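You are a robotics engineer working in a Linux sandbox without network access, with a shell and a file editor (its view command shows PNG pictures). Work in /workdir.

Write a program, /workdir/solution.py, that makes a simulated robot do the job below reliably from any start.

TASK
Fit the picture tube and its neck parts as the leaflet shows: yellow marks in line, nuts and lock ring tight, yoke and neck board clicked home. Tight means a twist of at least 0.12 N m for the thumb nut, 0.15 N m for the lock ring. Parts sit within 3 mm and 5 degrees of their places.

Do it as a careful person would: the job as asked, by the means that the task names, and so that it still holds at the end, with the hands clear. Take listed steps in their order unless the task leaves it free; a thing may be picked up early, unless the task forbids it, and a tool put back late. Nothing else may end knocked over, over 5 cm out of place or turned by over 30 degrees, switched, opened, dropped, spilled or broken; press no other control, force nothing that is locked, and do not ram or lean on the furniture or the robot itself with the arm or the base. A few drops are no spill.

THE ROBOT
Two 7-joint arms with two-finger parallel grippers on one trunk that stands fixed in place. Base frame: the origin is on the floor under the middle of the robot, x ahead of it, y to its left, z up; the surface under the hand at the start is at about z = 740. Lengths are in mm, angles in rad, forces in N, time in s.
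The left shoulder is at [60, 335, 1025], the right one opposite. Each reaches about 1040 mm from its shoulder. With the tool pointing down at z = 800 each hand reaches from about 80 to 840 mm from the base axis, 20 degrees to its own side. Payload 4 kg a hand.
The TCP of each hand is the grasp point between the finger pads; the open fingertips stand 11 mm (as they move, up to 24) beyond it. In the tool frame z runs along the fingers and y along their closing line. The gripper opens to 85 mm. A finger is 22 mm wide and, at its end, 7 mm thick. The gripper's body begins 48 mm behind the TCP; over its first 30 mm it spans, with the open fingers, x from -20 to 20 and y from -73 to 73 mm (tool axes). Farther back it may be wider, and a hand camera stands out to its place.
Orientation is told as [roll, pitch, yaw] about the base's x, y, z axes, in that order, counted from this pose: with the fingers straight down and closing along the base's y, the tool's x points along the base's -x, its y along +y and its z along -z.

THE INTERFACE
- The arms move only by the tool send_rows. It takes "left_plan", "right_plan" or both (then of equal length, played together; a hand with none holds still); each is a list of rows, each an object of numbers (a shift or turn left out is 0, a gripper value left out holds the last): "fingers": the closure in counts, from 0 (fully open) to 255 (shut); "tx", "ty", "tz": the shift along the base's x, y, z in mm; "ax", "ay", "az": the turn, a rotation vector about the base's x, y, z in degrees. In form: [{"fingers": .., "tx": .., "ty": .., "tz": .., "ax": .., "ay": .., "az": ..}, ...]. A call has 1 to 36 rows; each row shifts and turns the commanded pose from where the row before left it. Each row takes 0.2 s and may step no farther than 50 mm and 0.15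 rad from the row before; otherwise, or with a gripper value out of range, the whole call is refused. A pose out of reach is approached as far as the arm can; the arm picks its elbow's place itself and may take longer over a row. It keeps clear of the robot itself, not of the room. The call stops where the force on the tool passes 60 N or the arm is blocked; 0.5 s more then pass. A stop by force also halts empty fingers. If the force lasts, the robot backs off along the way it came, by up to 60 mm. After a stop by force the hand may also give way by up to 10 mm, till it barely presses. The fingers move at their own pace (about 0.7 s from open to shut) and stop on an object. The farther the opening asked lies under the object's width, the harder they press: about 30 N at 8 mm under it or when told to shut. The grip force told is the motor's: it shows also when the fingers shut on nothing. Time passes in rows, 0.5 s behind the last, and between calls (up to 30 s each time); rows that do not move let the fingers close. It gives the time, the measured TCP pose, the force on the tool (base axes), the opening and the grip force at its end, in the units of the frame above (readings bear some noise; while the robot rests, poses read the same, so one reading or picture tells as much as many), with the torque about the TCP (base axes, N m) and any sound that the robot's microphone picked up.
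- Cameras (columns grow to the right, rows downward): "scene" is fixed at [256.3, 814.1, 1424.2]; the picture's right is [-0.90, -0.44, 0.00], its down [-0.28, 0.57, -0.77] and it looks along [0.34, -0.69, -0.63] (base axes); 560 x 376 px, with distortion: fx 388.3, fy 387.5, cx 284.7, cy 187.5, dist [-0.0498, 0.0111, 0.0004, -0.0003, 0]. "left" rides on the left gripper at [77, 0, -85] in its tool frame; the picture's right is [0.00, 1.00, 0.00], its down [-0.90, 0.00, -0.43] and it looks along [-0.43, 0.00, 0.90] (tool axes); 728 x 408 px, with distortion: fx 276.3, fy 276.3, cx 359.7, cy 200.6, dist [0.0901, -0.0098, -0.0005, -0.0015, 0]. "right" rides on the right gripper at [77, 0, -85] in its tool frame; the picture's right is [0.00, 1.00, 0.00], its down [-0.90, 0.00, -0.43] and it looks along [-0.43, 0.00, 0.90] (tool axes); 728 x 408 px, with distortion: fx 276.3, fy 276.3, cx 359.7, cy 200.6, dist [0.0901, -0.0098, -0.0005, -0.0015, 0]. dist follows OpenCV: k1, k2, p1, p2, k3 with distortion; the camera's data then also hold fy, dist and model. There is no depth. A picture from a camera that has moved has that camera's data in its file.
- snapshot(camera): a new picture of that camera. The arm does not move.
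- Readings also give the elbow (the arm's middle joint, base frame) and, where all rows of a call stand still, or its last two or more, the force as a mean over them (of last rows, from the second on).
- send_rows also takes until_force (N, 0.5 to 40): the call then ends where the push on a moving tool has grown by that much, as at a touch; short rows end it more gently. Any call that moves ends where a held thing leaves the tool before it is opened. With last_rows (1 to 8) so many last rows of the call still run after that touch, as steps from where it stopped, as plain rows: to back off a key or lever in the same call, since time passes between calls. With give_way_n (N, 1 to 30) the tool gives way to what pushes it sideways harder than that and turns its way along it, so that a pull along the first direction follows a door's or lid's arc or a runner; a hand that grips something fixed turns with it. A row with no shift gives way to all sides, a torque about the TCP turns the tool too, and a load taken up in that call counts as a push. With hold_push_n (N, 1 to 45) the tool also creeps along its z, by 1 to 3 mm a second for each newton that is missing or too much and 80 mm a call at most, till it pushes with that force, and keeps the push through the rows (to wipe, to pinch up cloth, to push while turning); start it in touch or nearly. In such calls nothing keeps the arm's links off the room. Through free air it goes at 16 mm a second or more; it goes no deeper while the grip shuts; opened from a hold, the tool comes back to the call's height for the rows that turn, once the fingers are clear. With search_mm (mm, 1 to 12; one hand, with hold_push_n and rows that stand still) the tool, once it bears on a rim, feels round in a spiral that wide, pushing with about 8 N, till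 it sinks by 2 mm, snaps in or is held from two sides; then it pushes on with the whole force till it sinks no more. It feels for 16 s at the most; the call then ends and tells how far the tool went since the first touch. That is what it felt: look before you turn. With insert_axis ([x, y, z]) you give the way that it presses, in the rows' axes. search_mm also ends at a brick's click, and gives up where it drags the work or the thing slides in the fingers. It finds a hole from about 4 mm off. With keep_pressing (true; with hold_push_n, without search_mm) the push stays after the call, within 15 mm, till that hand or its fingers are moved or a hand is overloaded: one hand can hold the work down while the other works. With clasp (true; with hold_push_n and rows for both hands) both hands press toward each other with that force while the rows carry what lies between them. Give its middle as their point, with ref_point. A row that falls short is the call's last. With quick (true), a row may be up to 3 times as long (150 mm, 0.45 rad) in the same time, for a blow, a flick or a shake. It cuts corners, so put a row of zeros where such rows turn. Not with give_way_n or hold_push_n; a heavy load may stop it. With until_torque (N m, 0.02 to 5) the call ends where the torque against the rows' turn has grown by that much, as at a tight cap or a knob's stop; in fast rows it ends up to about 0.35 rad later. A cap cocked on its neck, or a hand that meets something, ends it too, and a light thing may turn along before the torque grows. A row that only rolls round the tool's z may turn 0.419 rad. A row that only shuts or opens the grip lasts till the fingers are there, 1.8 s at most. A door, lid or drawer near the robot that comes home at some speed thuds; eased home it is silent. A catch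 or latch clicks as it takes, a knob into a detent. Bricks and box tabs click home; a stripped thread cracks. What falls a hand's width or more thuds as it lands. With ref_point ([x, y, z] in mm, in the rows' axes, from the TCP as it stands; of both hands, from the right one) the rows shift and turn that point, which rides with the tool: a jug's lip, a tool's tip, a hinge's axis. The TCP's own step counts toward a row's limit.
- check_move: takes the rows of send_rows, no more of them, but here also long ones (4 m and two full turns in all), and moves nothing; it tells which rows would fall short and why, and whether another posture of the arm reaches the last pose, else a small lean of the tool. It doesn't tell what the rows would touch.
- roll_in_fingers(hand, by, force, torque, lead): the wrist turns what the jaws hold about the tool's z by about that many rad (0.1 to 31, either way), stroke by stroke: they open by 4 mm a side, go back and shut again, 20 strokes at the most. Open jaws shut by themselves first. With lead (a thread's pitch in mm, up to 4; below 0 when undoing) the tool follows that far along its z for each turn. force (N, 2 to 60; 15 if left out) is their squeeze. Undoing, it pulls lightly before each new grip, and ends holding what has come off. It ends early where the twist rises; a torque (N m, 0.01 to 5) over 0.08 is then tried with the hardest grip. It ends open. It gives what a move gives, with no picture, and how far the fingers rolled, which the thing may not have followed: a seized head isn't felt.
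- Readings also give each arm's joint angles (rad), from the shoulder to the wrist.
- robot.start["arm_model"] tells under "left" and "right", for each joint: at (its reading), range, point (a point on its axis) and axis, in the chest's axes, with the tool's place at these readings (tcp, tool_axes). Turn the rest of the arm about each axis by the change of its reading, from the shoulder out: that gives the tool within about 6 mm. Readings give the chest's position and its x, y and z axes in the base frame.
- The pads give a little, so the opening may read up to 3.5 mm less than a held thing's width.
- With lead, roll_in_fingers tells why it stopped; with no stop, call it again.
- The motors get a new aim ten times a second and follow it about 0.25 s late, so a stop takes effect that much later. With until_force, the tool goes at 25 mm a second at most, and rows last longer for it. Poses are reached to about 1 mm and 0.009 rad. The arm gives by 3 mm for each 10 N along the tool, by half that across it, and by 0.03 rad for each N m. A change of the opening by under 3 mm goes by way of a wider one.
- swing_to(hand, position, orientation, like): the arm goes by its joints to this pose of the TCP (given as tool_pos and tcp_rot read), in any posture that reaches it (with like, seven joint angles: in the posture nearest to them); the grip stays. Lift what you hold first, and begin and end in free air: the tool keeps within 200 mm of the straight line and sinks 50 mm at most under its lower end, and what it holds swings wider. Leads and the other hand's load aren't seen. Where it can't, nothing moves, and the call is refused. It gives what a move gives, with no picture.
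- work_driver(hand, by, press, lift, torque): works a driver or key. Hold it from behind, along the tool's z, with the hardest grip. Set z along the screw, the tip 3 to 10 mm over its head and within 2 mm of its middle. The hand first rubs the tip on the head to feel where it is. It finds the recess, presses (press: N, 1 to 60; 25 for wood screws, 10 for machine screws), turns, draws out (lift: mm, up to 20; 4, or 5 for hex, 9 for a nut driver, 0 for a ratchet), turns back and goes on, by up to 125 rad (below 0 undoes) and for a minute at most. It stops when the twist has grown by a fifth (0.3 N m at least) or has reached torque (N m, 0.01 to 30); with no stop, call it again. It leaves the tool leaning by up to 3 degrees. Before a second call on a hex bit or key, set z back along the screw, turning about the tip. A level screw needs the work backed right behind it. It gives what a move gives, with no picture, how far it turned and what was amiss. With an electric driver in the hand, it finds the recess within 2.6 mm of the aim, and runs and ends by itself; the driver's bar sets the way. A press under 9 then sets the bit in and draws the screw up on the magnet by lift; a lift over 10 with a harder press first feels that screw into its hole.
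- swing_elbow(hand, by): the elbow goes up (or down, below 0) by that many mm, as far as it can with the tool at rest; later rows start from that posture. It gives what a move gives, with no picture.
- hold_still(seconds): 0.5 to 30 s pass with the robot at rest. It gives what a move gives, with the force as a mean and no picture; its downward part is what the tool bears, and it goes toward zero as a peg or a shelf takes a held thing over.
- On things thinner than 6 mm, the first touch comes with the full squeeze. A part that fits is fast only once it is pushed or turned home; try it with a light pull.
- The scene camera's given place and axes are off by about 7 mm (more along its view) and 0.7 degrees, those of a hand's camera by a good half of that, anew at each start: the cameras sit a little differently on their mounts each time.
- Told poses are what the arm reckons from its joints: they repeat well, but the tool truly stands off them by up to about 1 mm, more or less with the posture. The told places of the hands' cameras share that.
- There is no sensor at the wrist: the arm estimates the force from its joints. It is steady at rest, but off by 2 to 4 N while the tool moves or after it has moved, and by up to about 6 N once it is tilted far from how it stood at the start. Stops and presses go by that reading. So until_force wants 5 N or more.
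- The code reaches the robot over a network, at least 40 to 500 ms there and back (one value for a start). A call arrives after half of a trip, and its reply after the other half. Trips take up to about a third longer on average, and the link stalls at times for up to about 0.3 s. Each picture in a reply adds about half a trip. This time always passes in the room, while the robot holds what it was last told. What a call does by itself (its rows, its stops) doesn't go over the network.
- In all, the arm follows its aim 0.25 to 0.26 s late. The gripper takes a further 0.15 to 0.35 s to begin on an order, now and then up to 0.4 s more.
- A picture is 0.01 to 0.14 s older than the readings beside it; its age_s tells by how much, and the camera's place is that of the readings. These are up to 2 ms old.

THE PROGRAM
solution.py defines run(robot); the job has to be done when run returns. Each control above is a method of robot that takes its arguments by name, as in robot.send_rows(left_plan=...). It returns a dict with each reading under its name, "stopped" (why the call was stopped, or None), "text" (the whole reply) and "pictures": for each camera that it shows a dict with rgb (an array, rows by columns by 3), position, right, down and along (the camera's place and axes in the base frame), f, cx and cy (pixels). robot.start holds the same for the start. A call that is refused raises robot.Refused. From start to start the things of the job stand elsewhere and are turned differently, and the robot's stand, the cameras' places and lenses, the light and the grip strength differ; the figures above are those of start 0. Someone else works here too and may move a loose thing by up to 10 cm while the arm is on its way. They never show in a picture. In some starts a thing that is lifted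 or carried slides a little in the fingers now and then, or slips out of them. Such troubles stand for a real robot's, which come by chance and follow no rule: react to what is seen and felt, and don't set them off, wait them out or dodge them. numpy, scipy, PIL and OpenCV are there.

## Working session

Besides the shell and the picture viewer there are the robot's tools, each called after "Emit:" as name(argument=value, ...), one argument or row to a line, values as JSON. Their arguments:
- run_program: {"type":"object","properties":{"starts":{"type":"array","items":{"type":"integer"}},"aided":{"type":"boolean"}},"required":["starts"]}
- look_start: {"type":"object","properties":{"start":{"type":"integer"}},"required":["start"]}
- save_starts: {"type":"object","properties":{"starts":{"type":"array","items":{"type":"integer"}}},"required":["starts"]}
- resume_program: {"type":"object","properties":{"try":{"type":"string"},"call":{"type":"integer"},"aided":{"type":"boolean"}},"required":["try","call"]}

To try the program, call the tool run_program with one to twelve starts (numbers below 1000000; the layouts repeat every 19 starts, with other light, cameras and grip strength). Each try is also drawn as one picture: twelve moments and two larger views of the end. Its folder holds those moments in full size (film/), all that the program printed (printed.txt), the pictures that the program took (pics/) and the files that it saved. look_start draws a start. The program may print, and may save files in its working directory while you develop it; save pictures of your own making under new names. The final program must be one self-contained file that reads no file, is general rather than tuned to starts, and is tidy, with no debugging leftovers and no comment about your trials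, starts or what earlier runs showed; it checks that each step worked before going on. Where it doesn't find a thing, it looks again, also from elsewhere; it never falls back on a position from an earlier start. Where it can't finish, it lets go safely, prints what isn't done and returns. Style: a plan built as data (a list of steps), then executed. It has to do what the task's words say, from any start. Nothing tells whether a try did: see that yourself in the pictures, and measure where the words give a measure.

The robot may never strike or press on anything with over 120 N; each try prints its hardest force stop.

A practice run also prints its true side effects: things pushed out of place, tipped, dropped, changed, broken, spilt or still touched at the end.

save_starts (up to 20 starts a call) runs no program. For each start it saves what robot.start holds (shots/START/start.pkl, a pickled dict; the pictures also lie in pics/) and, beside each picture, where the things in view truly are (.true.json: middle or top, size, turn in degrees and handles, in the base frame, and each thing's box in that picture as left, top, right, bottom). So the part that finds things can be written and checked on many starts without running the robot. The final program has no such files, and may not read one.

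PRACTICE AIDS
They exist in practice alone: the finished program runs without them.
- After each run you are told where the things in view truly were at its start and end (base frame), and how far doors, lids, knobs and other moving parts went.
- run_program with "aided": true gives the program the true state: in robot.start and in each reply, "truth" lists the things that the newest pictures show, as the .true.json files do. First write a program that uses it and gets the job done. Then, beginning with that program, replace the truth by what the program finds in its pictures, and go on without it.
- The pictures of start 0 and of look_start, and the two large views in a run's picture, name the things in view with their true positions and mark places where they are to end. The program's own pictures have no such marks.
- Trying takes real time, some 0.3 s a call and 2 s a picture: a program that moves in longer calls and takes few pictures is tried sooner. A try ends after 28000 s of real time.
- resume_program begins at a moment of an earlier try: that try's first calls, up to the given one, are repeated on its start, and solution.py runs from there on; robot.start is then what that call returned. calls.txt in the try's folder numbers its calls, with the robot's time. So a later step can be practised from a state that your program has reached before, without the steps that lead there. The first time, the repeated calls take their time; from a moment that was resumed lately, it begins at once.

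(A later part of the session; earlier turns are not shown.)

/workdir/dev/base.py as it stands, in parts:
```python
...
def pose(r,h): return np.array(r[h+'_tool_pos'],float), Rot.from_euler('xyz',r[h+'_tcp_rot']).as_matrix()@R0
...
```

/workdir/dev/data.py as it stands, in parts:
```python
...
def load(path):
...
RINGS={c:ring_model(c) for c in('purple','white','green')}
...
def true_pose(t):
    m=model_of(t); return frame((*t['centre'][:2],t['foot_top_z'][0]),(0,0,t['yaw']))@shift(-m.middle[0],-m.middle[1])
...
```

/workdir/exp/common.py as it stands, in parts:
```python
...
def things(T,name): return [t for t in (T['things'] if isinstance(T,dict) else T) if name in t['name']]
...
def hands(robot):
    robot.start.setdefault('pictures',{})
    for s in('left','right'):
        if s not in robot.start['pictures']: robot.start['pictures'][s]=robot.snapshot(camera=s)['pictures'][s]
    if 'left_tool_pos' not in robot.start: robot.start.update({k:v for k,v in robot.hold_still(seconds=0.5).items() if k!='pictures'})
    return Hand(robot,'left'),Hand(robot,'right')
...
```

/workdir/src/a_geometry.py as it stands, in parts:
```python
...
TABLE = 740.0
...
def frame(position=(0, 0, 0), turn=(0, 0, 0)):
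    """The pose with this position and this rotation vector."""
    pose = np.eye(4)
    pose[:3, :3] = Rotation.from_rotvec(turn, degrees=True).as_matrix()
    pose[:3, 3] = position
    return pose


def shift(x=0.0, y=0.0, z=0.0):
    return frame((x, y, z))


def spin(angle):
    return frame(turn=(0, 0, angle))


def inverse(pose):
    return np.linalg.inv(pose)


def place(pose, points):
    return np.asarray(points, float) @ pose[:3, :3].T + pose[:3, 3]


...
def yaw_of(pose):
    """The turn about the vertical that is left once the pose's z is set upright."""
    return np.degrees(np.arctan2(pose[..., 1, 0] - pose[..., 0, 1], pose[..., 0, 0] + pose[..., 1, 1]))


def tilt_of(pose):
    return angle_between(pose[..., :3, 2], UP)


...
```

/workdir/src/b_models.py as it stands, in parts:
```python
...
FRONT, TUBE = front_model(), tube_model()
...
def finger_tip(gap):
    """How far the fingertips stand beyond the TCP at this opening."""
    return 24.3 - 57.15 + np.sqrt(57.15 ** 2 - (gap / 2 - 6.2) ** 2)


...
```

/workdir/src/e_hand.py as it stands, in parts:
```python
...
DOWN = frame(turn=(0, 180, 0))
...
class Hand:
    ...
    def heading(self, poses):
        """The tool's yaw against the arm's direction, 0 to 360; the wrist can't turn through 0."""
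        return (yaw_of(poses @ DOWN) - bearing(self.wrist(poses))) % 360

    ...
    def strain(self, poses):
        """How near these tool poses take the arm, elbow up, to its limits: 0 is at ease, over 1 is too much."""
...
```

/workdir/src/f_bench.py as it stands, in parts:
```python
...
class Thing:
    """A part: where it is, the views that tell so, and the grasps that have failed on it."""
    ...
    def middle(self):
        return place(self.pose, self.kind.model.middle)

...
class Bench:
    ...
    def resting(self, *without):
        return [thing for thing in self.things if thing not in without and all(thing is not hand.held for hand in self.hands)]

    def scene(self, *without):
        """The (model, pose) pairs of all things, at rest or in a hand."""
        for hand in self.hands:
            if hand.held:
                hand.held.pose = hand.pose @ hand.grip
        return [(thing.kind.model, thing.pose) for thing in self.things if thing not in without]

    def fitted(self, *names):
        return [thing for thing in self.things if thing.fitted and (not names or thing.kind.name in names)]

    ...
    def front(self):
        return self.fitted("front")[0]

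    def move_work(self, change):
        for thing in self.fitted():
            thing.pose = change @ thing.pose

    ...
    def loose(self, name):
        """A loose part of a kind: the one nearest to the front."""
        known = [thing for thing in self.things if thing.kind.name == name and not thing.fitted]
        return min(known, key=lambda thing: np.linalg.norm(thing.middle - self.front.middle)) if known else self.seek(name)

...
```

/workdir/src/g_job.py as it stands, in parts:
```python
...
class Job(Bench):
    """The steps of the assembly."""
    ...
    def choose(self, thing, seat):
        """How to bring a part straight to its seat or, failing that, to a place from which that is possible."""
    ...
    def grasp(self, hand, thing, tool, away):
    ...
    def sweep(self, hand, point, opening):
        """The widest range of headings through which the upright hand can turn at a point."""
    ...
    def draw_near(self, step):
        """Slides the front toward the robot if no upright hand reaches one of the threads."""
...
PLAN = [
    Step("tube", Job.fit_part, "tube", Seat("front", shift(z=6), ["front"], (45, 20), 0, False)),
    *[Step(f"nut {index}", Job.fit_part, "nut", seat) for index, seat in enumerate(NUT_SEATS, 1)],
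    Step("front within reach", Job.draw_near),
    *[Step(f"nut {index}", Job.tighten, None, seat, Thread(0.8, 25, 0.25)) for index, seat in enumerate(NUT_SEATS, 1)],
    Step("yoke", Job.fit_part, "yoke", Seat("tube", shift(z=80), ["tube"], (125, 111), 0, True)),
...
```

```bash
cd /workdir && cat src/g_job.py; cat dev/data.py dev/lib.py dev/t5.py exp/common.py; ls runs shots | head -80
```

```text
# -------------------------------------------------------------------------------------------------------- job

# Where a part belongs: the fitted part that carries it and its pose on that part when home; the fitted parts by which
# the camera finds the place; the heights above home at which the hand stops to look; how far above home the part comes
# to rest (the rest of the way is thread); whether it clicks.
Seat = namedtuple("Seat", "carrier home guides stops rest clicks")
# A thread's pitch, the opening between strokes, and the twist that counts as tight.
Thread = namedtuple("Thread", "pitch opening torque")


class Job(Bench):
    """The steps of the assembly."""

    def __init__(self, robot):
        super().__init__(robot)
        self.seated = {}

    def home(self, seat):
        return self.fitted(seat.carrier)[0].pose @ seat.home

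    # ---------------------------------------------------------------------------------------- picking and putting

    def rests(self, thing):
        """Upright poses on bare bench, where both hands reach the part, the best first."""
        places, free = self.bare(self.overview)
        radius = np.linalg.norm(thing.kind.model.corners[:, :2], axis=1).max()
        far = np.max([np.linalg.norm((places - hand.shoulder)[..., :2], axis=2) for hand in self.hands], axis=0)
        cost = np.maximum(far, 560) - 4 * np.minimum(free, radius + 45) + 1e4 * (free < radius + 8)
        poses = []
        while len(poses) < 48 and cost.min() < 5e3:
            spot = places[np.unravel_index(cost.argmin(), cost.shape)]
            cost[np.linalg.norm(places - spot, axis=2) < 50] = 1e4
            poses += [shift(*spot) @ turn for turn in yaws(30)]
        return poses

    def choose(self, thing, seat):
        """How to bring a part straight to its seat or, failing that, to a place from which that is possible."""
        goal = shift(z=seat.rest) @ self.home(seat)
        goals = [goal] if thing.kind.marked else [goal @ turn for turn in yaws(15)]
        move = self.plan(thing, goals, seat.stops[0])
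        if move:
            return move, True
        rests = self.rests(thing)
        move = rests and self.plan(thing, rests, 30)
        if not move:
            raise Setback(f"no hand can get at the {thing.kind.name}")
        return move, False

    def pick(self, thing, seat):
        """Looks at a part, grips it and lifts it; tells the move, and whether it ends at the seat."""
        hand = None
        for _ in range(6):
            move, direct = self.choose(thing, seat)
            before, tool = thing.pose, thing.pose @ move.grasp
            if move.hand is not hand:
                hand = self.take(move.hand)
                self.travel(hand, self.viewpoint(hand, thing, tool), gap=max(thing.grip.opening, 60))
                self.sight(thing, hand)
                continue
            away = unit(UP - tool[:3, 1] * tool[2, 1])
            away *= thing.corners[:, 2].max() - place(tool, hull(thing.grip.opening))[:, 2].min() + 12
            self.travel(hand, hand.within_reach(shift(*away) @ tool, 0), gap=thing.grip.opening)
            self.sight(thing, hand)
            distance, angle = apart(before, thing.pose)
            if distance < 6 and angle < 8 and len(thing.views) > 1:
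                self.grasp(hand, thing, thing.pose @ move.grasp, away)
                return move, direct
        raise Setback(f"the {thing.kind.name} can't be made out well enough")

    def grasp(self, hand, thing, tool, away):
        hand.settle(hand.within_reach(shift(*away) @ tool, 0), 0.8)
        if hand.move(tool, step=5, until_force=8):
            short = hand.pose[2, 3] - tool[2, 3]
            hand.move(shift(z=1.5) @ hand.pose)
            if short > min(5, np.ptp(thing.kind.model.corners[:, 2]) / 2):
                thing.shunned.append(tool)
                hand.move(shift(*away) @ tool)
                raise Setback(f"the fingers met something beside the {thing.kind.name}")
        else:
            hand.settle(tool, 1)
        hand.fingers(thing.grip.squeeze)
        if abs(hand.gap - thing.grip.width) > 3:
            thing.shunned.append(tool)
            hand.fingers(thing.grip.opening)
            hand.move(shift(*away) @ tool)
            raise Setback(f"the fingers didn't close on the {thing.kind.name}")
        grip = inverse(hand.pose) @ thing.pose
        hand.held, hand.grip = thing, shift(y=-place(grip, (0, 0, thing.grip.heights[0]))[1]) @ grip
        hand.move(shift(z=25) @ hand.pose, step=8)

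    def release(self, hand, rise):
        thing, hand.held = hand.held, None
        thing.pose, thing.views = hand.pose @ hand.grip, []
        hand.fingers(thing.grip.opening)
        hand.move(hand.within_reach(shift(z=rise) @ hand.pose, 0), step=25)

    def set_down(self, hand, goal=None):
        """Sets the held part on the bench."""
        thing = hand.held
        if goal is None:
            self.scene()
            rests = self.rests(thing)
            move = rests and self.plan(thing, rests, 30)
            goal = move.goal if move else shift(*thing.pose[:2, 3], TABLE) @ spin(yaw_of(thing.pose))
        self.travel(hand, shift(z=25) @ goal @ inverse(hand.grip))
        hand.move(shift(z=-4) @ goal @ inverse(hand.grip), step=3, until_force=6)
        self.release(hand, np.ptp(thing.kind.model.corners[:, 2]) - thing.grip.heights[0] + 15)
        thing.pose = shift(z=max(0, TABLE - thing.pose[2, 3])) @ thing.pose

    def put(self, hand, seat, goal):
        """Brings the held part over its seat, looks, and lowers it till it rests there or clicks."""
        thing = hand.held
        within = inverse(self.front.pose) @ goal

        def tool(height):
            return self.front.pose @ shift(z=height) @ within @ inverse(hand.grip)

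        self.travel(hand, tool(seat.stops[0]))
        for height in seat.stops:
            if height != seat.stops[0]:
                hand.settle(tool(seat.stops[0]), 1.5)
                if hand.move(tool(height), step=5, until_force=7):
                    hand.move(tool(seat.stops[0]), step=15)
                    raise Setback(f"the {thing.kind.name} met something on its way down")
            view = hand.look()
            self.check_held(hand, view)
            self.check_work(view, seat.guides)
        hand.settle(tool(seat.stops[-1]))
        if not self.insert(hand, tool(0)[2, 3], seat):
            hand.move(shift(z=tool(seat.stops[0])[2, 3] - hand.pose[2, 3]) @ hand.pose, step=10)
            raise Setback(f"the {thing.kind.name} didn't go home")
        self.release(hand, seat.stops[0])
        thing.pose, thing.fitted = self.front.pose @ within, True

    @staticmethod
    def insert(hand, level, seat):
        """Lowers the tool to a level, feeling for the hole where the part bears on a rim; tells whether it got there."""
        def press(force):
            hand.move(shift(z=level - 3 - force / 3 - hand.pose[2, 3]) @ hand.pose, step=4, until_force=force)
            return hand.pose[2, 3] - level

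        hand.clicked = False
        short = press(6)
        if short > 2.5 and not hand.clicked:
            hand.send([{}] * 3, hold_push_n=8, search_mm=3, insert_axis=[0, 0, -1])
            short = press(6)
        for force in (12, 20):
            if seat.clicks and not hand.clicked and short < 6:
                short = press(force)
        return short < 2.5 and hand.clicked >= seat.clicks

    def fit_part(self, step):
        """Fetches a loose part and puts it on its seat, setting it down and gripping it anew where need be."""
        for _ in range(3):
            thing = self.active.held if self.active.held else self.loose(step.part)
            move, direct = self.choose(thing, step.seat) if self.active.held else self.pick(thing, step.seat)
            if direct:
                self.put(move.hand, step.seat, move.goal)
                self.seated[step.label] = thing
                return
            self.set_down(move.hand, move.goal)
        raise Setback(f"the {step.part} can't be brought to its seat")

    # ----------------------------------------------------------------------------------------------- threading

    def sweep(self, hand, point, opening):
        """The widest range of headings through which the upright hand can turn at a point."""
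        headings = np.arange(30, 331, 5)
        poses = np.array([hand.facing(point, heading) for heading in headings])
        easy = np.maximum(hand.strain(poses), hand.strain(shift(z=25) @ poses)) <= 1
        clear = [ok and self.room(place(shift(z=2) @ pose, hull(opening)), TABLE) > 1.5 for ok, pose in zip(easy, poses)]
        runs = [[heading for heading, _ in run] for ok, run in itertools.groupby(zip(headings, clear), lambda pair: pair[1]) if ok]
        widest = max(runs, key=len, default=[0])
        return widest[0], widest[-1]

    def tighten(self, step):
        """Screws a seated part down, stroke by stroke, till it holds against the twist."""
        thing, seat, thread = self.seated[step.label], step.seat, step.thread
        reach = thing.grip.heights[0] + finger_tip(thing.grip.width)
        sweeps = {hand: self.sweep(hand, place(thing.pose, (0, 0, reach)), thread.opening) for hand in self.hands}
        hand = max(self.hands, key=lambda hand: np.ptp(sweeps[hand]) + 40 * (hand is self.active))
        low, high = sweeps[hand]
        if high - low < 40:
            raise Setback(f"no hand can turn the {step.label}")
        self.travel(self.take(hand), hand.facing(place(thing.pose, (0, 0, reach + 22)), high), gap=thing.grip.opening)
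        self.check_work(hand.look(), seat.guides)
        hand.settle(hand.facing(place(thing.pose, (0, 0, reach + 22)), high))
        if hand.move(shift(z=-22) @ hand.pose, step=5, until_force=8):
            hand.move(shift(z=22) @ hand.pose)
            raise Setback(f"the fingers can't get round the {step.label}")
        try:
            self.screw(hand, thing, seat, thread, high - low)
        finally:
            hand.fingers(thread.opening + 4)
            hand.move(hand.within_reach(shift(z=25) @ hand.pose, 0), step=15)

    def screw(self, hand, thing, seat, thread, sweep):
        def turning(angle, pace, lead=0.0):
            rows = int(np.ceil(abs(angle) / pace))
            return [{"az": angle / rows, "tz": lead * angle / rows / 360}] * rows

        def stroke(angle, pace):
            start = hand.heading(hand.pose)
            left = thing.pose[2, 3] - self.home(seat)[2, 3]
            stopped = hand.send([shut] + turning(-angle, pace, thread.pitch * (left > -0.5)), until_torque=thread.torque)
            if abs(hand.gap - thing.grip.width) > 3:
                raise Setback(f"the {thing.kind.name} isn't in the fingers")
            turned = start - hand.heading(hand.pose)
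            thing.pose = shift(z=-turned / 360 * thread.pitch) @ thing.pose
            return stopped

        def wind_back():
            hand.send([{"fingers": counts(thread.opening)}] + turning(high - hand.heading(hand.pose), 24))

        shut, high = {"fingers": counts(thing.grip.squeeze)}, hand.heading(hand.pose)
        while thing.pose[2, 3] > self.home(seat)[2, 3] - 3 * thread.pitch:
            nearly = thing.pose[2, 3] - self.home(seat)[2, 3] < (0.3 + sweep / 360) * thread.pitch
            stopped = stroke(sweep, 10 if nearly else 22)
            if stopped and high - hand.heading(hand.pose) > sweep - 30:
                wind_back()
            if stopped and stroke(30, 2):
                if thing.pose[2, 3] > self.home(seat)[2, 3] + 2 * thread.pitch:
                    raise Setback(f"the {thing.kind.name} binds before it is down")
                thing.pose[2, 3] = self.home(seat)[2, 3]
                return
            wind_back()
        raise Setback(f"the {thing.kind.name} turns without getting tight")

    def draw_near(self, step):
        """Slides the front toward the robot if no upright hand reaches one of the threads."""
        threads = np.array([place(self.front.pose, point) for point in [(*stud, 90) for stud in STUDS] + [(0, 0, 200)]])

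        def reached(by):
            return np.all(np.min([np.linalg.norm(threads + by + WRIST * UP - hand.shoulder, axis=1) for hand in self.hands],
                                 axis=0) < REACH - 4)

        if reached(0):
            return
        hand, views = self.active, []
        for heading in (80, 180, 280):
            self.travel(hand, hand.within_reach(hand.facing(np.r_[self.front.middle[:2] - (120, 0), 1070], heading), 35), gap=85)
            views.append(hand.look())
        places, free = self.bare(views, under_front=True)
        rim = place(self.front.pose, FRONT.points[::7])[:, :2] - places[0, 0, :2]
        shifts = [np.array([x, y, 0.0]) for x in range(-160, 1, 5) for y in range(-120, 121, 10)]

        def clear(by):
            cells = np.clip((rim + np.linspace(0.2, 1, 6)[:, None, None] * by[:2]) / 5, 0, np.array(free.shape[::-1]) - 1)
            return free[cells[..., 1].astype(int), cells[..., 0].astype(int)].min() > 3

        by = next((by for by in sorted(shifts, key=np.linalg.norm) if reached(by - 6 * unit(by)) and clear(by)), None)
        if by is None:
            raise Setback("there is no room to bring the front within reach")
        self.slide(by)

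    def slide(self, by):
        """Slides the front over the bench, held by its wall."""
        front, grip = self.front, self.front.grip
        walls = [shift(x, y) @ spin(turn) for x in range(-50, 131, 20) for y in (-80.6, 80.6) for turn in (0, 180)]
        walls += [shift(x, y) @ spin(turn) for x in (-98.75, 148.45) for y in range(-40, 41, 20) for turn in (90, 270)]
        options = []
        for hand, wall, lean in itertools.product(self.hands, walls, (0, -15, 15)):
            hold = wall @ grasp_pose(grip, grip.heights[0], 0, lean)
            tool = front.pose @ hold
            strain = hand.strain(np.array([shift(z=30) @ tool, shift(*by) @ tool])).max()
            lever = abs(np.cross(tool[:3, 3] - front.pose[:3, 3], unit(by))[2])
            options.append((strain + lever / 40 + abs(lean) / 30 + 1e3 * (strain > 1), hand, hold))
        tips = hull(grip.opening)[:, 2] > 5
        _, hand, hold = next(option for option in sorted(options, key=lambda option: option[0])
                             if self.room(place(front.pose @ option[2], hull(grip.opening)), TABLE) > 3)
        self.travel(self.take(hand), shift(z=30) @ front.pose @ hold, gap=grip.opening)
        self.check_work(hand.look(), ["front"])
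        hand.settle(shift(z=30) @ front.pose @ hold, 1)
        blocked = hand.move(front.pose @ hold, step=5, until_force=8)
        if not blocked:
            hand.fingers(0)
            start = hand.pose
            hand.move(shift(*by) @ start, step=4, until_force=30)
            self.move_work(shift(*(hand.pose - start)[:2, 3]))
            hand.fingers(grip.opening)
        hand.move(hand.within_reach(shift(z=30) @ hand.pose, 0))
        self.check_work(hand.look(), ["front"])
        if blocked or apart(shift(*by, ) @ start, shift(z=-30) @ hand.pose)[0] > 12:
            raise Setback("the front didn't slide as far as it should")

    # ------------------------------------------------------------------------------------------------- the run

    def recover(self, trouble, attempt):
        """Puts things in order after a setback, so that the step can be tried again."""
        hand = self.active
        if hand.held and (isinstance(trouble, Slip) or hand.gap < hand.held.grip.width - 4):
            self.scene()
            self.forget(hand.held)
            hand.held = None
        elif "front isn't" in str(trouble):
            self.find_work(hand)
        elif hand.held and attempt % 2:
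            self.set_down(hand)

    def perform(self, step, attempts=6):
        trouble = None
        for attempt in range(attempts):
            try:
                if trouble:
                    self.recover(trouble, attempt - 1)
                step.action(self, step)
                return True
            except Setback as setback:
                trouble = setback
                print(f"{step.label}: {setback}")
        return False

    def finish(self):
        """Lets go of whatever is held and takes the hands away."""
        with contextlib.suppress(Setback):
            if self.active.held:
                self.set_down(self.active)
        with contextlib.suppress(Setback):
            self.park(self.active)


Step = namedtuple("Step", "label action part seat thread", defaults=(None, None, None))
NECK_TOP, SLEEVE_TOP = 184.4, 153.6
NUT_SEATS = [Seat("front", shift(x, y, 28), ["front"], (28, 13), 5, False) for x, y in STUDS]
LOCK_SEAT = Seat("tube", shift(z=140.1), ["tube", "yoke"], (NECK_TOP - 131, SLEEVE_TOP - 137), 3, False)


def ring_step(index, colour):
    height = 116.1 + 4 * index
    seat = Seat("tube", shift(z=height) @ spin(20 + 60 * index), ["tube", "yoke"],
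                (NECK_TOP + 12 - height, SLEEVE_TOP + 6 - height), 0, False)
    return Step(f"{colour} ring {index % 2 + 1}", Job.fit_part, colour + " ring", seat)


PLAN = [
    Step("tube", Job.fit_part, "tube", Seat("front", shift(z=6), ["front"], (45, 20), 0, False)),
    *[Step(f"nut {index}", Job.fit_part, "nut", seat) for index, seat in enumerate(NUT_SEATS, 1)],
    Step("front within reach", Job.draw_near),
    *[Step(f"nut {index}", Job.tighten, None, seat, Thread(0.8, 25, 0.25)) for index, seat in enumerate(NUT_SEATS, 1)],
    Step("yoke", Job.fit_part, "yoke", Seat("tube", shift(z=80), ["tube"], (125, 111), 0, True)),
    *[ring_step(index, colour) for index, colour in enumerate(["purple"] * 2 + ["white"] * 2 + ["green"] * 2)],
    Step("lock ring", Job.fit_part, "lock ring", LOCK_SEAT),
    Step("lock ring", Job.tighten, None, LOCK_SEAT, Thread(1.0, 48, 0.25)),
    Step("neck board", Job.fit_part, "neck board", Seat("tube", shift(z=176), ["tube", "yoke"], (30, 15), 0, True)),
]


def run(robot):
    job = Job(robot)
    left = list(PLAN)
    try:
        job.survey([step.part for step in PLAN if step.part])
        while left and job.perform(left[0]):
            left.pop(0)
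    except (Setback, robot.Refused) as trouble:
        print(trouble)
    job.finish()
    print("Not done: " + ", ".join(f"{step.label} ({step.action.__name__})" for step in left) if left else "Done.")
exec(open('/workdir/dev/lib.py').read())
def load(path):
    d=pickle.load(open(path,'rb')); eyes={h:Eye() for h in('left','right')}
    vs=[]
    for v in d['views']:
        w=View(eyes[v['side']],v['picture'],v['gap']); w.tag=v['tag']; w.side=v['side']; w.raw=v['picture']['rgb']; vs.append(w)
    for h in eyes: eyes[h].balance([v for v in vs if v.side==h and v.tag=='s'])
    T={}
    for tr in [d['start']['truth']]+[v['truth'] for v in d['views']]:
        for t in (tr['things'] if isinstance(tr,dict) else tr): T[t['name'],tuple(t['centre'])]=t
    return eyes,vs,list(T.values())
SETS=sorted(glob.glob('/workdir/runs/01[45]_start*/survey.pkl'))
MOUNTS=pickle.load(open('/workdir/dev/mounts.pkl','rb'))
RINGS={c:ring_model(c) for c in('purple','white','green')}
def model_of(t):
    n=t['name']
    return RINGS[n.split()[0]] if 'magnet' in n else {'television front':FRONT,'picture tube':TUBE,'thumb nut':NUT,'deflection yoke':YOKE,'lock ring':LOCK,'neck board':BOARD}.get(n)
def true_pose(t):
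    m=model_of(t); return frame((*t['centre'][:2],t['foot_top_z'][0]),(0,0,t['yaw']))@shift(-m.middle[0],-m.middle[1])
def loadc(p):
    eyes,vs,T=load(p)
    for h in eyes: eyes[h].mount=MOUNTS[p,h]
    return eyes,vs,[t for t in T if model_of(t) is not None]
import pickle,glob,json,sys,time,numpy as np
np.set_printoptions(suppress=True,precision=2,linewidth=200)
for _f in sorted(glob.glob('/workdir/src/[a-z]_*.py')): exec(compile(open(_f).read(),_f,'exec'))
def draw(view,items,sc=2,box_=None,hand=False,reach=3):
    im=np.clip(view.image/view.eye.grey*140,0,255).astype(np.uint8)[:,:,::-1]
    if box_ is None and items:
        q=np.concatenate([view.project(place(p,m.corners)) for m,p in items]); lo=np.clip(q.min(0)-12,0,[700,380]).astype(int); hi=np.clip(q.max(0)+12,lo+20,[728,408]).astype(int); box_=[*lo,*hi]
    if box_ is None: box_=[0,0,728,408]
    im=im[box_[1]:box_[3],box_[0]:box_[2]]
    if sc>20: sc=sc/max(im.shape[:2])
    im=cv2.resize(im,None,fx=sc,fy=sc,interpolation=cv2.INTER_CUBIC)
    f=lambda q:tuple(np.round(((q-box_[:2])+.5)*sc-.5).astype(int))
    for m,p in items:
        l=outline(view,m,p,by_hand=not hand); q,w=trace(l,reach)
        for a,b,c in zip(view.project(l.points),q,w): cv2.circle(im,f(a),1,(0,255,0) if c>0 and np.linalg.norm(a-b)<1 else (0,255,255) if c>0 else (255,0,255),-1)
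    return im
def sheet(ims,out='/workdir/dev/v.png',cols=3):
    h=max(i.shape[0] for i in ims); w=max(i.shape[1] for i in ims)
    ims=[cv2.copyMakeBorder(i,0,h-i.shape[0],0,w-i.shape[1],0) for i in ims]
    while len(ims)%cols: ims.append(np.zeros_like(ims[0]))
    cv2.imwrite(out,np.vstack([np.hstack(ims[i:i+cols]) for i in range(0,len(ims),cols)]))
exec(open('/workdir/dev/data.py').read())
names=sys.argv[1].split(','); sets=SETS if len(sys.argv)<3 else [SETS[int(i)] for i in sys.argv[2].split(',')]
TN={'front':'television front','tube':'picture tube','nut':'thumb nut','yoke':'deflection yoke','lock ring':'lock ring','neck board':'neck board',**{c+' ring':c+' magnet ring' for c in RINGS}}
for p in sets:
    eyes,vs,T=loadc(p)
    for n in names:
        k=KINDS[n]; tt=[t for t in T if t['name']==TN[n]]
        oth=[(TUBE,true_pose(t)) for t in T if t['name']=='picture tube' and n not in('tube','front')]
        t0=time.time(); F=search(k,vs,oth,len(tt)); o=[]
        for f in F[:len(tt)+1]:
            m=place(f.pose,k.model.middle); d=[np.linalg.norm(m-t['centre']) for t in tt]; t=tt[np.argmin(d)]
            if min(d)<15: o.append('[%.2f c%.2f e%.2f d%.1f y%.0f t%.0f/%d]'%(f.score,f.colours,f.edges,min(d),wrap(yaw_of(f.pose)-t['yaw'])*k.marked,tilt_of(f.pose),t['tilt']))
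            else: o.append('X(%.2f c%.2f e%.2f %d,%d)'%(f.score,f.colours,f.edges,*m[:2]))
        print(SETS.index(p),p[18:25],n,len(tt),' '.join(o),'%.1fs'%(time.time()-t0),flush=True)
import pickle
np.set_printoptions(suppress=True,precision=2,linewidth=200)
def counts(gap): return float(np.interp(gap,[0,8.4,18.1,32.2,45.2,58.2,72.2,85.3],[255,230,200,160,120,80,40,0]))
def rep(h,tag):
    r=h.reply; s=h.side
    extra=[l for l in r['text'].split('\n') if not l.startswith(('left_','right_','time','chest','truth')) and l.strip()]
    print(tag,'t',r['time'],h.pose[:3,3],np.degrees(r[s+'_tcp_rot']),'F',h.force,'T',r[s+'_wrist_torque'],'gap',h.gap,r[s+'_grip_force'],'stop',r['stopped'],[e[:300] for e in extra])
def fingers(h,c):
    aim=h.aim; h.call('send_rows',**{h.side+'_plan':[{'fingers':c}]}); h.aim=aim
def settle(h,goal):
    h.move(goal)
    for i in range(3):
        d,a=apart(h.pose,goal)
        if d<0.7 and a<0.45: break
        t=goal@inverse(h.pose); g=h.aim.copy(); g[:3,:3]=t[:3,:3]@g[:3,:3]; g[:3,3]+=goal[:3,3]-h.pose[:3,3]; h.move(g)
def truth(robot,cam='scene'):
    r=robot.snapshot(camera=cam); return r['truth']
def show(T,*names):
    for t in (T['things'] if isinstance(T,dict) else T):
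        if any(n in t['name'] for n in names): print('   TRUTH',{k:v for k,v in t.items() if k not in('box','size')})
def things(T,name): return [t for t in (T['things'] if isinstance(T,dict) else T) if name in t['name']]
def snap(h,name):
    q=h.robot.snapshot(camera=h.side); q['read']={k:v for k,v in h.reply.items() if k not in('pictures','truth')}
    pickle.dump(q,open(name+'.pkl','wb')); return q.get('truth')
def hands(robot):
    robot.start.setdefault('pictures',{})
    for s in('left','right'):
        if s not in robot.start['pictures']: robot.start['pictures'][s]=robot.snapshot(camera=s)['pictures'][s]
    if 'left_tool_pos' not in robot.start: robot.start.update({k:v for k,v in robot.hold_still(seconds=0.5).items() if k!='pictures'})
    return Hand(robot,'left'),Hand(robot,'right')
def still(h,n=1,**kw): return h.call('send_rows',**{h.side+'_plan':[{}]*n},**kw)
def near(T,name,xy,r=30): return [t for t in things(T,name) if np.hypot(*(np.array(t['centre'][:2])-xy))<r]
def tip(g): return finger_tip(g)+0.3
def twist(h,deg,per=24,pitch=0,pre=(),post=(),**kw):
    n=int(np.ceil(abs(deg)/per)); rows=list(pre)+[{'az':deg/n,'tz':pitch*deg/n/360}]*n+list(post)
    return h.call('send_rows',**{h.side+'_plan':rows},**kw)
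runs:
002_start1
003_start12
004_start15
005_start15
006_start15
007_start4
008_start4
009_start4
010_start4
011_start4
012_start4
013_start4
014_start0
014_start1
014_start3
014_start7
015_start11
015_start12
015_start13
015_start16
015_start17
015_start21
015_start22
015_start24
015_start25
015_start26
015_start27
015_start29

shots:
0
1
10
11
12
13
14
15
16
17
18
2
3
4
5
6
7
8
9
```

```bash
cd /workdir && python3 dev/t5.py "front,nut,tube,yoke,purple ring,white ring,green ring,lock ring,neck board" 0,3; python3 - <<'E'
import pickle,json,glob
d=pickle.load(open('/workdir/shots/3/start.pkl','rb'))
print(d.keys()); print(d['text'][:1500]); print(d['arm_model'])
print(glob.glob('/workdir/shots/3/*')+glob.glob('/workdir/shots/3/pics/*'))
print(open(glob.glob('/workdir/shots/3/**/*scene.true.json',recursive=True)[0]).read()[:2500])
E
cat dev/tab.py
```

```text
0 start0/ front 1 [0.77 c0.83 e0.86 d1.7 y0 t0/0] 2.2s
0 start0/ nut 4 [0.91 c0.91 e0.99 d1.6 y0 t0/0] [0.88 c0.92 e0.92 d2.2 y0 t0/0] [0.86 c0.89 e0.93 d1.3 y0 t0/0] [0.86 c0.92 e0.87 d6.1 y-0 t0/0] 3.3s
0 start0/ tube 1 [0.76 c0.84 e0.82 d0.7 y0 t0/0] 2.8s
0 start0/ yoke 1 [0.89 c0.94 e0.89 d0.8 y-0 t0/0] 2.2s
0 start0/ purple ring 2 [0.91 c0.96 e0.90 d2.0 y-0 t0/0] [0.88 c0.96 e0.84 d0.3 y0 t0/0] 1.7s
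0 start0/ white ring 2 [0.91 c0.98 e0.86 d1.6 y-0 t0/0] [0.91 c0.98 e0.84 d3.3 y-0 t0/0] 1.8s
0 start0/ green ring 2 [0.91 c0.97 e0.87 d3.0 y0 t0/0] [0.91 c0.95 e0.92 d1.2 y-0 t0/0] 1.8s
0 start0/ lock ring 1 [0.89 c0.91 e0.96 d1.9 y-0 t0/0] 1.6s
0 start0/ neck board 1 [0.91 c0.94 e0.95 d1.2 y0 t0/0] 2.0s
3 start7/ front 1 [0.83 c0.86 e0.93 d1.0 y-1 t0/0] 1.9s
3 start7/ nut 4 [0.96 c0.96 e0.99 d2.3 y-0 t0/0] [0.94 c0.95 e0.97 d1.8 y0 t0/0] [0.93 c0.95 e0.96 d1.6 y-0 t0/0] [0.91 c0.92 e0.98 d1.2 y0 t0/0] 4.1s
3 start7/ tube 1 [0.81 c0.84 e0.91 d1.1 y-0 t11/11] 3.3s
3 start7/ yoke 1 [0.84 c0.90 e0.87 d2.5 y-1 t9/9] 2.1s
3 start7/ purple ring 2 [0.86 c0.91 e0.89 d1.1 y0 t0/0] [0.85 c0.93 e0.81 d1.2 y1 t0/0] 1.8s
3 start7/ white ring 2 [0.89 c0.95 e0.89 d0.8 y-1 t0/0] [0.87 c0.96 e0.80 d1.2 y-0 t0/0] 1.8s
3 start7/ green ring 2 [0.94 c0.96 e0.97 d0.3 y1 t0/0] [0.86 c0.94 e0.83 d1.5 y0 t0/0] 1.6s
3 start7/ lock ring 1 [0.92 c0.95 e0.93 d0.6 y-0 t0/0] 1.6s
3 start7/ neck board 1 [0.82 c0.88 e0.86 d1.0 y1 t0/0] 2.1s
dict_keys(['stopped', 'text', 'time', 'left_tool_pos', 'left_tcp_rot', 'left_force', 'left_wrist_torque', 'left_finger_gap', 'left_grip_force', 'left_joint angles', 'left_elbow', 'right_tool_pos', 'right_tcp_rot', 'right_force', 'right_wrist_torque', 'right_finger_gap', 'right_grip_force', 'right_joint angles', 'right_elbow', 'chest position', 'chest axes', 'pictures', 'arm_model'])
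time: 0.0
left_tool_pos: [543.2, 18.6, 1074.0]
left_tcp_rot: [0.0, 0.0, 0.0]
left_force: [0.0, 0.0, 0.0]
left_wrist_torque: [0.0, 0.0, 0.0]
left_finger_gap: 85.2
left_grip_force: 0.1
left_joint angles: [0.447, 0.693, -0.323, 0.798, 0.206, 1.674, 2.464]
left_elbow: [303.1, 220.1, 1349.8]
right_tool_pos: [436.1, -323.9, 1063.5]
right_tcp_rot: [0.0, -0.001, 0.0]
right_force: [0.0, 0.0, 0.0]
right_wrist_torque: [0.0, 0.0, 0.0]
right_finger_gap: 85.2
right_grip_force: 0.1
right_joint angles: [2.136, -0.653, 1.435, 1.649, 0.646, 1.59, 2.421]
right_elbow: [203.0, -536.2, 1363.0]
chest position: [0.0, 0.2, 1024.9]
chest axes: [[1.0, 0.0, 0.0], [0.0, 1.0, 0.0], [0.0, 0.0, 1.0]]
{'left': {'at': [0.4468, 0.69307, -0.32271, 0.79831, 0.20508, 1.6736, 2.46458], 'range': [[-3.05433, 3.05433], [-2.19911, 2.19911], [-3.05433, 3.05433], [0.03491, 2.53073], [-3.05433, 3.05433], [-2.04204, 2.04204], [-3.05433, 3.05433]], 'point': [[60.0, 330.0, -128.4], [62.3, 334.8, 0.0], [186.3, 282.5, 161.8], [303.5, 219.7, 325.0], [461.0, 85.0, 347.7], [543.1, 18.8, 358.6], [543.0, 18.6, 191.2]], 'axis': [[0.0, 0.0, -1.0], [0.4321, 0.9018, 0.0], [0.5762, -0.2761, 0.7693], [0.6298, 0.7499, -0.2026], [0.7752, -0.6233, 0.103], [0.6266, 0.7793, 0.0], [0.0002, -0.0002, -1.0]], 'slides': [False, False, False, False, False, False, False], 'tcp': [543.0, 18.6, 49.1], 'tool_axes': [[-1.0, 0.0002, -0.0002], [0.0002, 1.0, -0.0002], [0.0002, -0.0002, -1.0]]}, 'right': {'at': [2.13663, -0.6524, 1.43431, 1.64899, 0.64647, 1.59017, 2.42042], 'range': [[-3.05433, 3.05433], [-2.19911, 2.19911], [-3.05433, 3.05433], [0.03491, 2.53073], [-3.05433, 3.05433], [-2.04204, 2.04204], [-3.05433, 3.05433]], 'point': [[60.0, -330.0, -128.4], [64.5, -327.1, 0.0], [138.4, -431.5, 167.2], [203.4, -535.5, 338.2], [356.5, -394.1, 346.3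], [435.8, -324.0, 348.4], [436.0, -323.9, 181.0]], 'axis': [[0.0, 0.0, 1.0], [-0.8441, -0.5361, 0.0], [-0.3255, 0.5124, -0.7947], [-0.5369, 0.5917, 0.6014], [-0.7506, -0.6605, -0.0203], [-0.6606, 0.7507, -0.0011], [-0.0014, 0.0003, 1.0]], 'slides': [False, False, False, False, False, False, False], 'tcp': [436.2, -323.9, 38.9], 'tool_axes': [[-1.0, -0.0005, -0.0014], [-0.0005, 1.0, -0.0003], [0.0014, -0.0003, -1.0]]}}
['/workdir/shots/3/start.pkl', '/workdir/shots/3/pics', '/workdir/shots/3/pics/000_scene.png', '/workdir/shots/3/pics/000_left.json', '/workdir/shots/3/pics/000_left.png', '/workdir/shots/3/pics/000_scene.json', '/workdir/shots/3/pics/000_scene.true.json', '/workdir/shots/3/pics/000_right.true.json', '/workdir/shots/3/pics/000_right.png', '/workdir/shots/3/pics/000_left.true.json', '/workdir/shots/3/pics/000_right.json']
{"time_s": 0.0, "things": [{"name": "television front", "centre": [625.0, 13.0, 760.0], "size": [250.0, 164.0, 39.0], "yaw": 91.0, "tilt": 0, "foot_top_z": [740.0, 779.0], "box": [219, 148, 297, 231]}, {"name": "picture tube", "centre": [655.0, 347.0, 846.0], "size": [178.0, 146.0, 185.0], "yaw": -60.0, "tilt": 0, "foot_top_z": [754.0, 939.0], "box": [173, 247, 272, 356]}, {"name": "purple magnet ring", "centre": [541.0, -206.0, 758.0], "size": [51.0, 42.0, 4.0], "yaw": 80.0, "tilt": 0, "foot_top_z": [756.0, 760.0], "box": [295, 126, 310, 137]}, {"name": "purple magnet ring", "centre": [599.0, -304.0, 758.0], "size": [51.0, 42.0, 4.0], "yaw": -100.0, "tilt": 0, "foot_top_z": [756.0, 760.0], "box": [278, 104, 292, 115]}, {"name": "white magnet ring", "centre": [480.0, -206.0, 758.0], "size": [51.0, 42.0, 4.0], "yaw": 92.0, "tilt": 0, "foot_top_z": [756.0, 760.0], "box": [316, 127, 332, 139]}, {"name": "white magnet ring", "centre": [540.0,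 -304.0, 758.0], "size": [51.0, 42.0, 4.0], "yaw": -88.0, "tilt": 0, "foot_top_z": [756.0, 760.0], "box": [298, 105, 312, 117]}, {"name": "green magnet ring", "centre": [481.0, -304.0, 758.0], "size": [51.0, 42.0, 4.0], "yaw": -76.0, "tilt": 0, "foot_top_z": [756.0, 760.0], "box": [318, 107, 332, 118]}, {"name": "green magnet ring", "centre": [599.0, -206.0, 758.0], "size": [51.0, 42.0, 4.0], "yaw": 104.0, "tilt": 0, "foot_top_z": [756.0, 760.0], "box": [274, 124, 289, 137]}, {"name": "thumb nut", "centre": [504.0, 61.0, 749.0], "size": [16.0, 16.0, 18.0], "yaw": -69.0, "tilt": 0, "foot_top_z": [740.0, 758.0], "box": [305, 201, 312, 210]}, {"name": "thumb nut", "centre": [486.0, -66.0, 749.0], "size": [16.0, 16.0, 18.0], "yaw": 26.0, "tilt": 0, "foot_top_z": [740.0, 758.0], "box": [316, 165, 322, 174]}, {"name": "thumb nut", "centre": [470.0, 355.0, 747.0], "size": [16.0, 16.0, 18.0], "yaw": 108.0, "tilt": 90, "foot_top_z": [737.0, 758.0], "box": [310, 316, 321, 326]}, {"name": "thumb nut", "centre": [744.0, 32.0, 749.0], "size": [16.0, 16.0, 18.0], "yaw": 48.0, "tilt": 0, "foot_top_z": [740.0, 758.0], "box": [209, 183, 216, 193]}, {"name": "deflection yoke", "centre": [705.0, -384.0, 777.0], "size": [58.0, 58.0, 74.0], "yaw": -107.0, "tilt": 0, "foot_top_z": [740.0, 814.0], "box": [245, 74, 264, 102]}, {"name": "lock ring", "centre": [819.0, -166.0, 746.0], "size": [40.0, 40.0, 12.0], "yaw": -2.0, "tilt": 0, "foot_top_z": [740.0, 752.0], "box": [195, 131, 210, 143]}, {"name": "neck board", "centre": [780.0, -63.0, 754.0],
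import json,pickle,numpy as np,cv2
for s in range(19):
    st=pickle.load(open(f'shots/{s}/start.pkl','rb'))
    th={}
    for c in ['scene','left','right']:
        for t in json.load(open(f'shots/{s}/pics/000_{c}.true.json'))['things']:
            th[(t['name'],tuple(t['centre']))]=t
    print('---',s,'scene',st['pictures']['scene']['position'],st['pictures']['scene']['rgb'].shape,round(st['pictures']['scene']['f']),'L',st['left_tool_pos'],'R',st['right_tool_pos'],st['pictures']['left']['rgb'].shape,st['pictures']['left']['f'],st['chest position'])
    print('; '.join(f"{t['name'].replace('magnet ring','')} {[int(x) for x in t['centre']]} {t['yaw']:.0f}" + (f" {t['size']}" if 'magnet' not in t['name'] and 'nut' not in t['name'] else '') for k,t in sorted(th.items())))
```

```bash
cd /workdir && cat > dev/tp.py <<'E'
exec(open('/workdir/dev/data.py').read())
TN={'television front':'front','picture tube':'tube','thumb nut':'nut','deflection yoke':'yoke','lock ring':'lock ring','neck board':'neck board',**{c+' magnet ring':c+' ring' for c in RINGS}}
class R: pass
def mock(s):
    r=R(); r.start=pickle.load(open(f'/workdir/shots/{s}/start.pkl','rb'))
    th={}
    for c in ['scene','left','right']:
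        for t in json.load(open(f'/workdir/shots/{s}/pics/000_{c}.true.json'))['things']: th[(t['name'],tuple(t['centre']))]=t
    job=Job(r); job.active=job.hands[0]
    for t in th.values():
        if t['name'] not in TN: continue
        p=true_pose(t)
        if t['name']=='thumb nut' and t['tilt']>45:
            p=shift(*t['centre'][:2],747.6)@spin(t['yaw'])@frame(turn=(0,90,0))@shift(z=-9)
        job.things.append(Thing(TN[t['name']],p))
    def bare(views,under_front=False):
        places = np.dstack(np.meshgrid(np.arange(250, 880, 5.0), np.arange(-500, 500, 5.0), [TABLE]))
        free=(places[...,0]>300)&(places[...,0]<800)
        beyond = abs(place(inverse(job.front.pose), places) - FRONT.middle) - np.ptp(FRONT.corners, axis=0) / 2
        free[beyond[..., :2].max(axis=2) < 20] = under_front
        for thing in job.resting(*job.fitted()):
            free &= np.linalg.norm((places - thing.middle)[..., :2], axis=2) > thing.kind.model.radius
        return places, 5 * cv2.distanceTransform(free.astype(np.uint8), cv2.DIST_L2, 5)
    job.bare=bare
    return job
def desc(job,th,m):
    st=th.pose@m.grasp; en=m.goal@m.grasp
    return '%s ln%.0f h%.0f>%.0f s%.2f/%.2f'%(m.hand.side[0],tilt_of(m.grasp@DOWN),m.hand.heading(st),m.hand.heading(en),m.hand.strain(st),m.hand.strain(en))
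if __name__=='__main__':
  for s in map(int,sys.argv[1].split(',')):
    job=mock(s); print('---',s,'front',job.front.pose[:2,3],'%.0f'%yaw_of(job.front.pose))
    for step in PLAN:
        t0=time.time(); o=[]
        try:
            if step.action is Job.fit_part:
                if not [t for t in job.things if t.kind.name==step.part and not t.fitted]: print('  ',step.label,'missing'); continue
                th=job.loose(step.part); o.append(str(th.middle.round()))
                for k in range(3):
                    m,d=job.choose(th,step.seat); o.append(desc(job,th,m)); job.active=m.hand; th.pose=m.goal
                    if d: th.fitted=True; job.seated[step.label]=th; break
                    o.append('VIA %s'%m.goal[:2,3])
                else: o.append('FAIL')
            elif step.action is Job.tighten:
                if step.label not in job.seated: continue
                th=job.seated[step.label]; reach = th.grip.heights[0] + finger_tip(th.grip.width)
                o=[str({h.side[0]:tuple(map(int,job.sweep(h, place(th.pose, (0, 0, reach)), step.thread.opening))) for h in job.hands})]
            else:
                job.travel=lambda *a,**k:None
                for h in job.hands: h.look=lambda:None
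                job.slide=lambda by:(o.append('SLIDE %s'%by),job.move_work(shift(*by)))
                job.draw_near(step)
        except Setback as e: o.append('SETBACK '+str(e))
        if len(sys.argv)>2 or any(k in ' '.join(o) for k in('VIA','FAIL','SETB','SLIDE','{')) or time.time()-t0>3: print('  ',step.label,' '.join(o),'%.1fs'%(time.time()-t0),flush=True)
E
python3 dev/tp.py 4,3 v
```

```text
--- 4 front [519.72  54.85] -89
   tube [572. 307. 846.] l ln0 h75>92 s0.00/0.00 0.3s
   nut 1 [392.  30. 749.] l ln0 h187>185 s0.04/0.00 0.4s
   nut 2 [367. 124. 749.] l ln0 h119>118 s0.43/0.00 0.2s
   nut 3 [420. 210. 757.] l ln0 h92>88 s0.33/0.00 0.2s
   nut 4 [321. 295. 749.] l ln12 h193>200 s0.21/0.00 0.1s
   front within reach  0.0s
   nut 1 {'r': (30, 255), 'l': (30, 320)} 1.4s
   nut 2 {'r': (105, 330), 'l': (180, 330)} 1.4s
   nut 3 {'r': (30, 170), 'l': (30, 250)} 1.4s
   nut 4 {'r': (35, 330), 'l': (100, 330)} 1.1s
   yoke [ 546. -216.  785.] r ln0 h167>66 s0.00/0.10 0.3s
   purple ring 1 [ 387. -216.  758.] l ln0 h287>106 s0.00/0.00 0.4s
   purple ring 2 [ 451. -312.  758.] r ln0 h55>107 s0.37/0.00 0.3s
   white ring 1 [ 326. -220.  758.] l ln0 h304>226 s0.34/0.00 0.3s
   white ring 2 [ 392. -315.  758.] r ln0 h55>215 s0.55/0.00 0.3s
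   green ring 1 [ 445. -213.  758.] r ln0 h246>287 s0.22/0.00 0.3s
   green ring 2 [ 333. -319.  758.] l ln8 h161>66 s0.03/0.18 0.3s
   lock ring [652. -46. 746.] r ln0 h91>96 s0.06/0.00 0.3s
   lock ring {'r': (30, 330), 'l': (30, 330)} 0.9s
   neck board [ 581. -337.  762.] r ln0 h118>321 s0.00/0.78 0.1s
--- 3 front [625.28 -11.85] 91
   tube [655. 347. 846.] l ln0 h74>258 s0.00/0.40 0.3s
   nut 1 [744.  32. 749.] l ln12 h193>196 s0.31/0.12 0.2s
   nut 2 [504.  61. 749.] r ln0 h100>100 s0.00/0.24 0.3s
   nut 3 [486. -66. 749.] l ln0 h279>279 s0.00/0.40 0.3s
   nut 4 [470. 355. 748.] l ln55 h258>276 s0.22/0.45 0.1s
   front within reach  0.0s
   nut 1 {'r': (115, 330), 'l': (180, 330)} 1.4s
   nut 2 {'r': (30, 265), 'l': (0, 0)} 0.7s
   nut 3 {'r': (0, 0), 'l': (100, 330)} 0.7s
   nut 4 {'r': (30, 185), 'l': (30, 250)} 1.3s
   yoke [ 705. -384.  777.] r ln8 h60>230 s0.32/0.00 0.3s
   purple ring 1 [ 541. -206.  758.] r ln0 h210>226 s0.00/0.08 0.3s
   purple ring 2 [ 599. -304.  758.] r ln0 h53>298 s0.42/0.19 0.3s
   white ring 1 [ 480. -206.  758.] r ln0 h292>58 s0.10/0.31 0.2s
   white ring 2 [ 540. -304.  758.] r ln0 h125>118 s0.00/0.13 0.3s
   green ring 1 [ 599. -206.  758.] r ln0 h260>130 s0.00/0.15 0.3s
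   green ring 2 [ 481. -304.  758.] r ln0 h88>190 s0.17/0.17 0.3s
   lock ring [ 819. -166.  746.] r ln15 h181>182 s0.41/0.00 0.1s
   lock ring {'r': (30, 330), 'l': (30, 330)} 1.0s
   neck board [780. -63. 754.] SETBACK no hand can get at the neck board 0.0s
```

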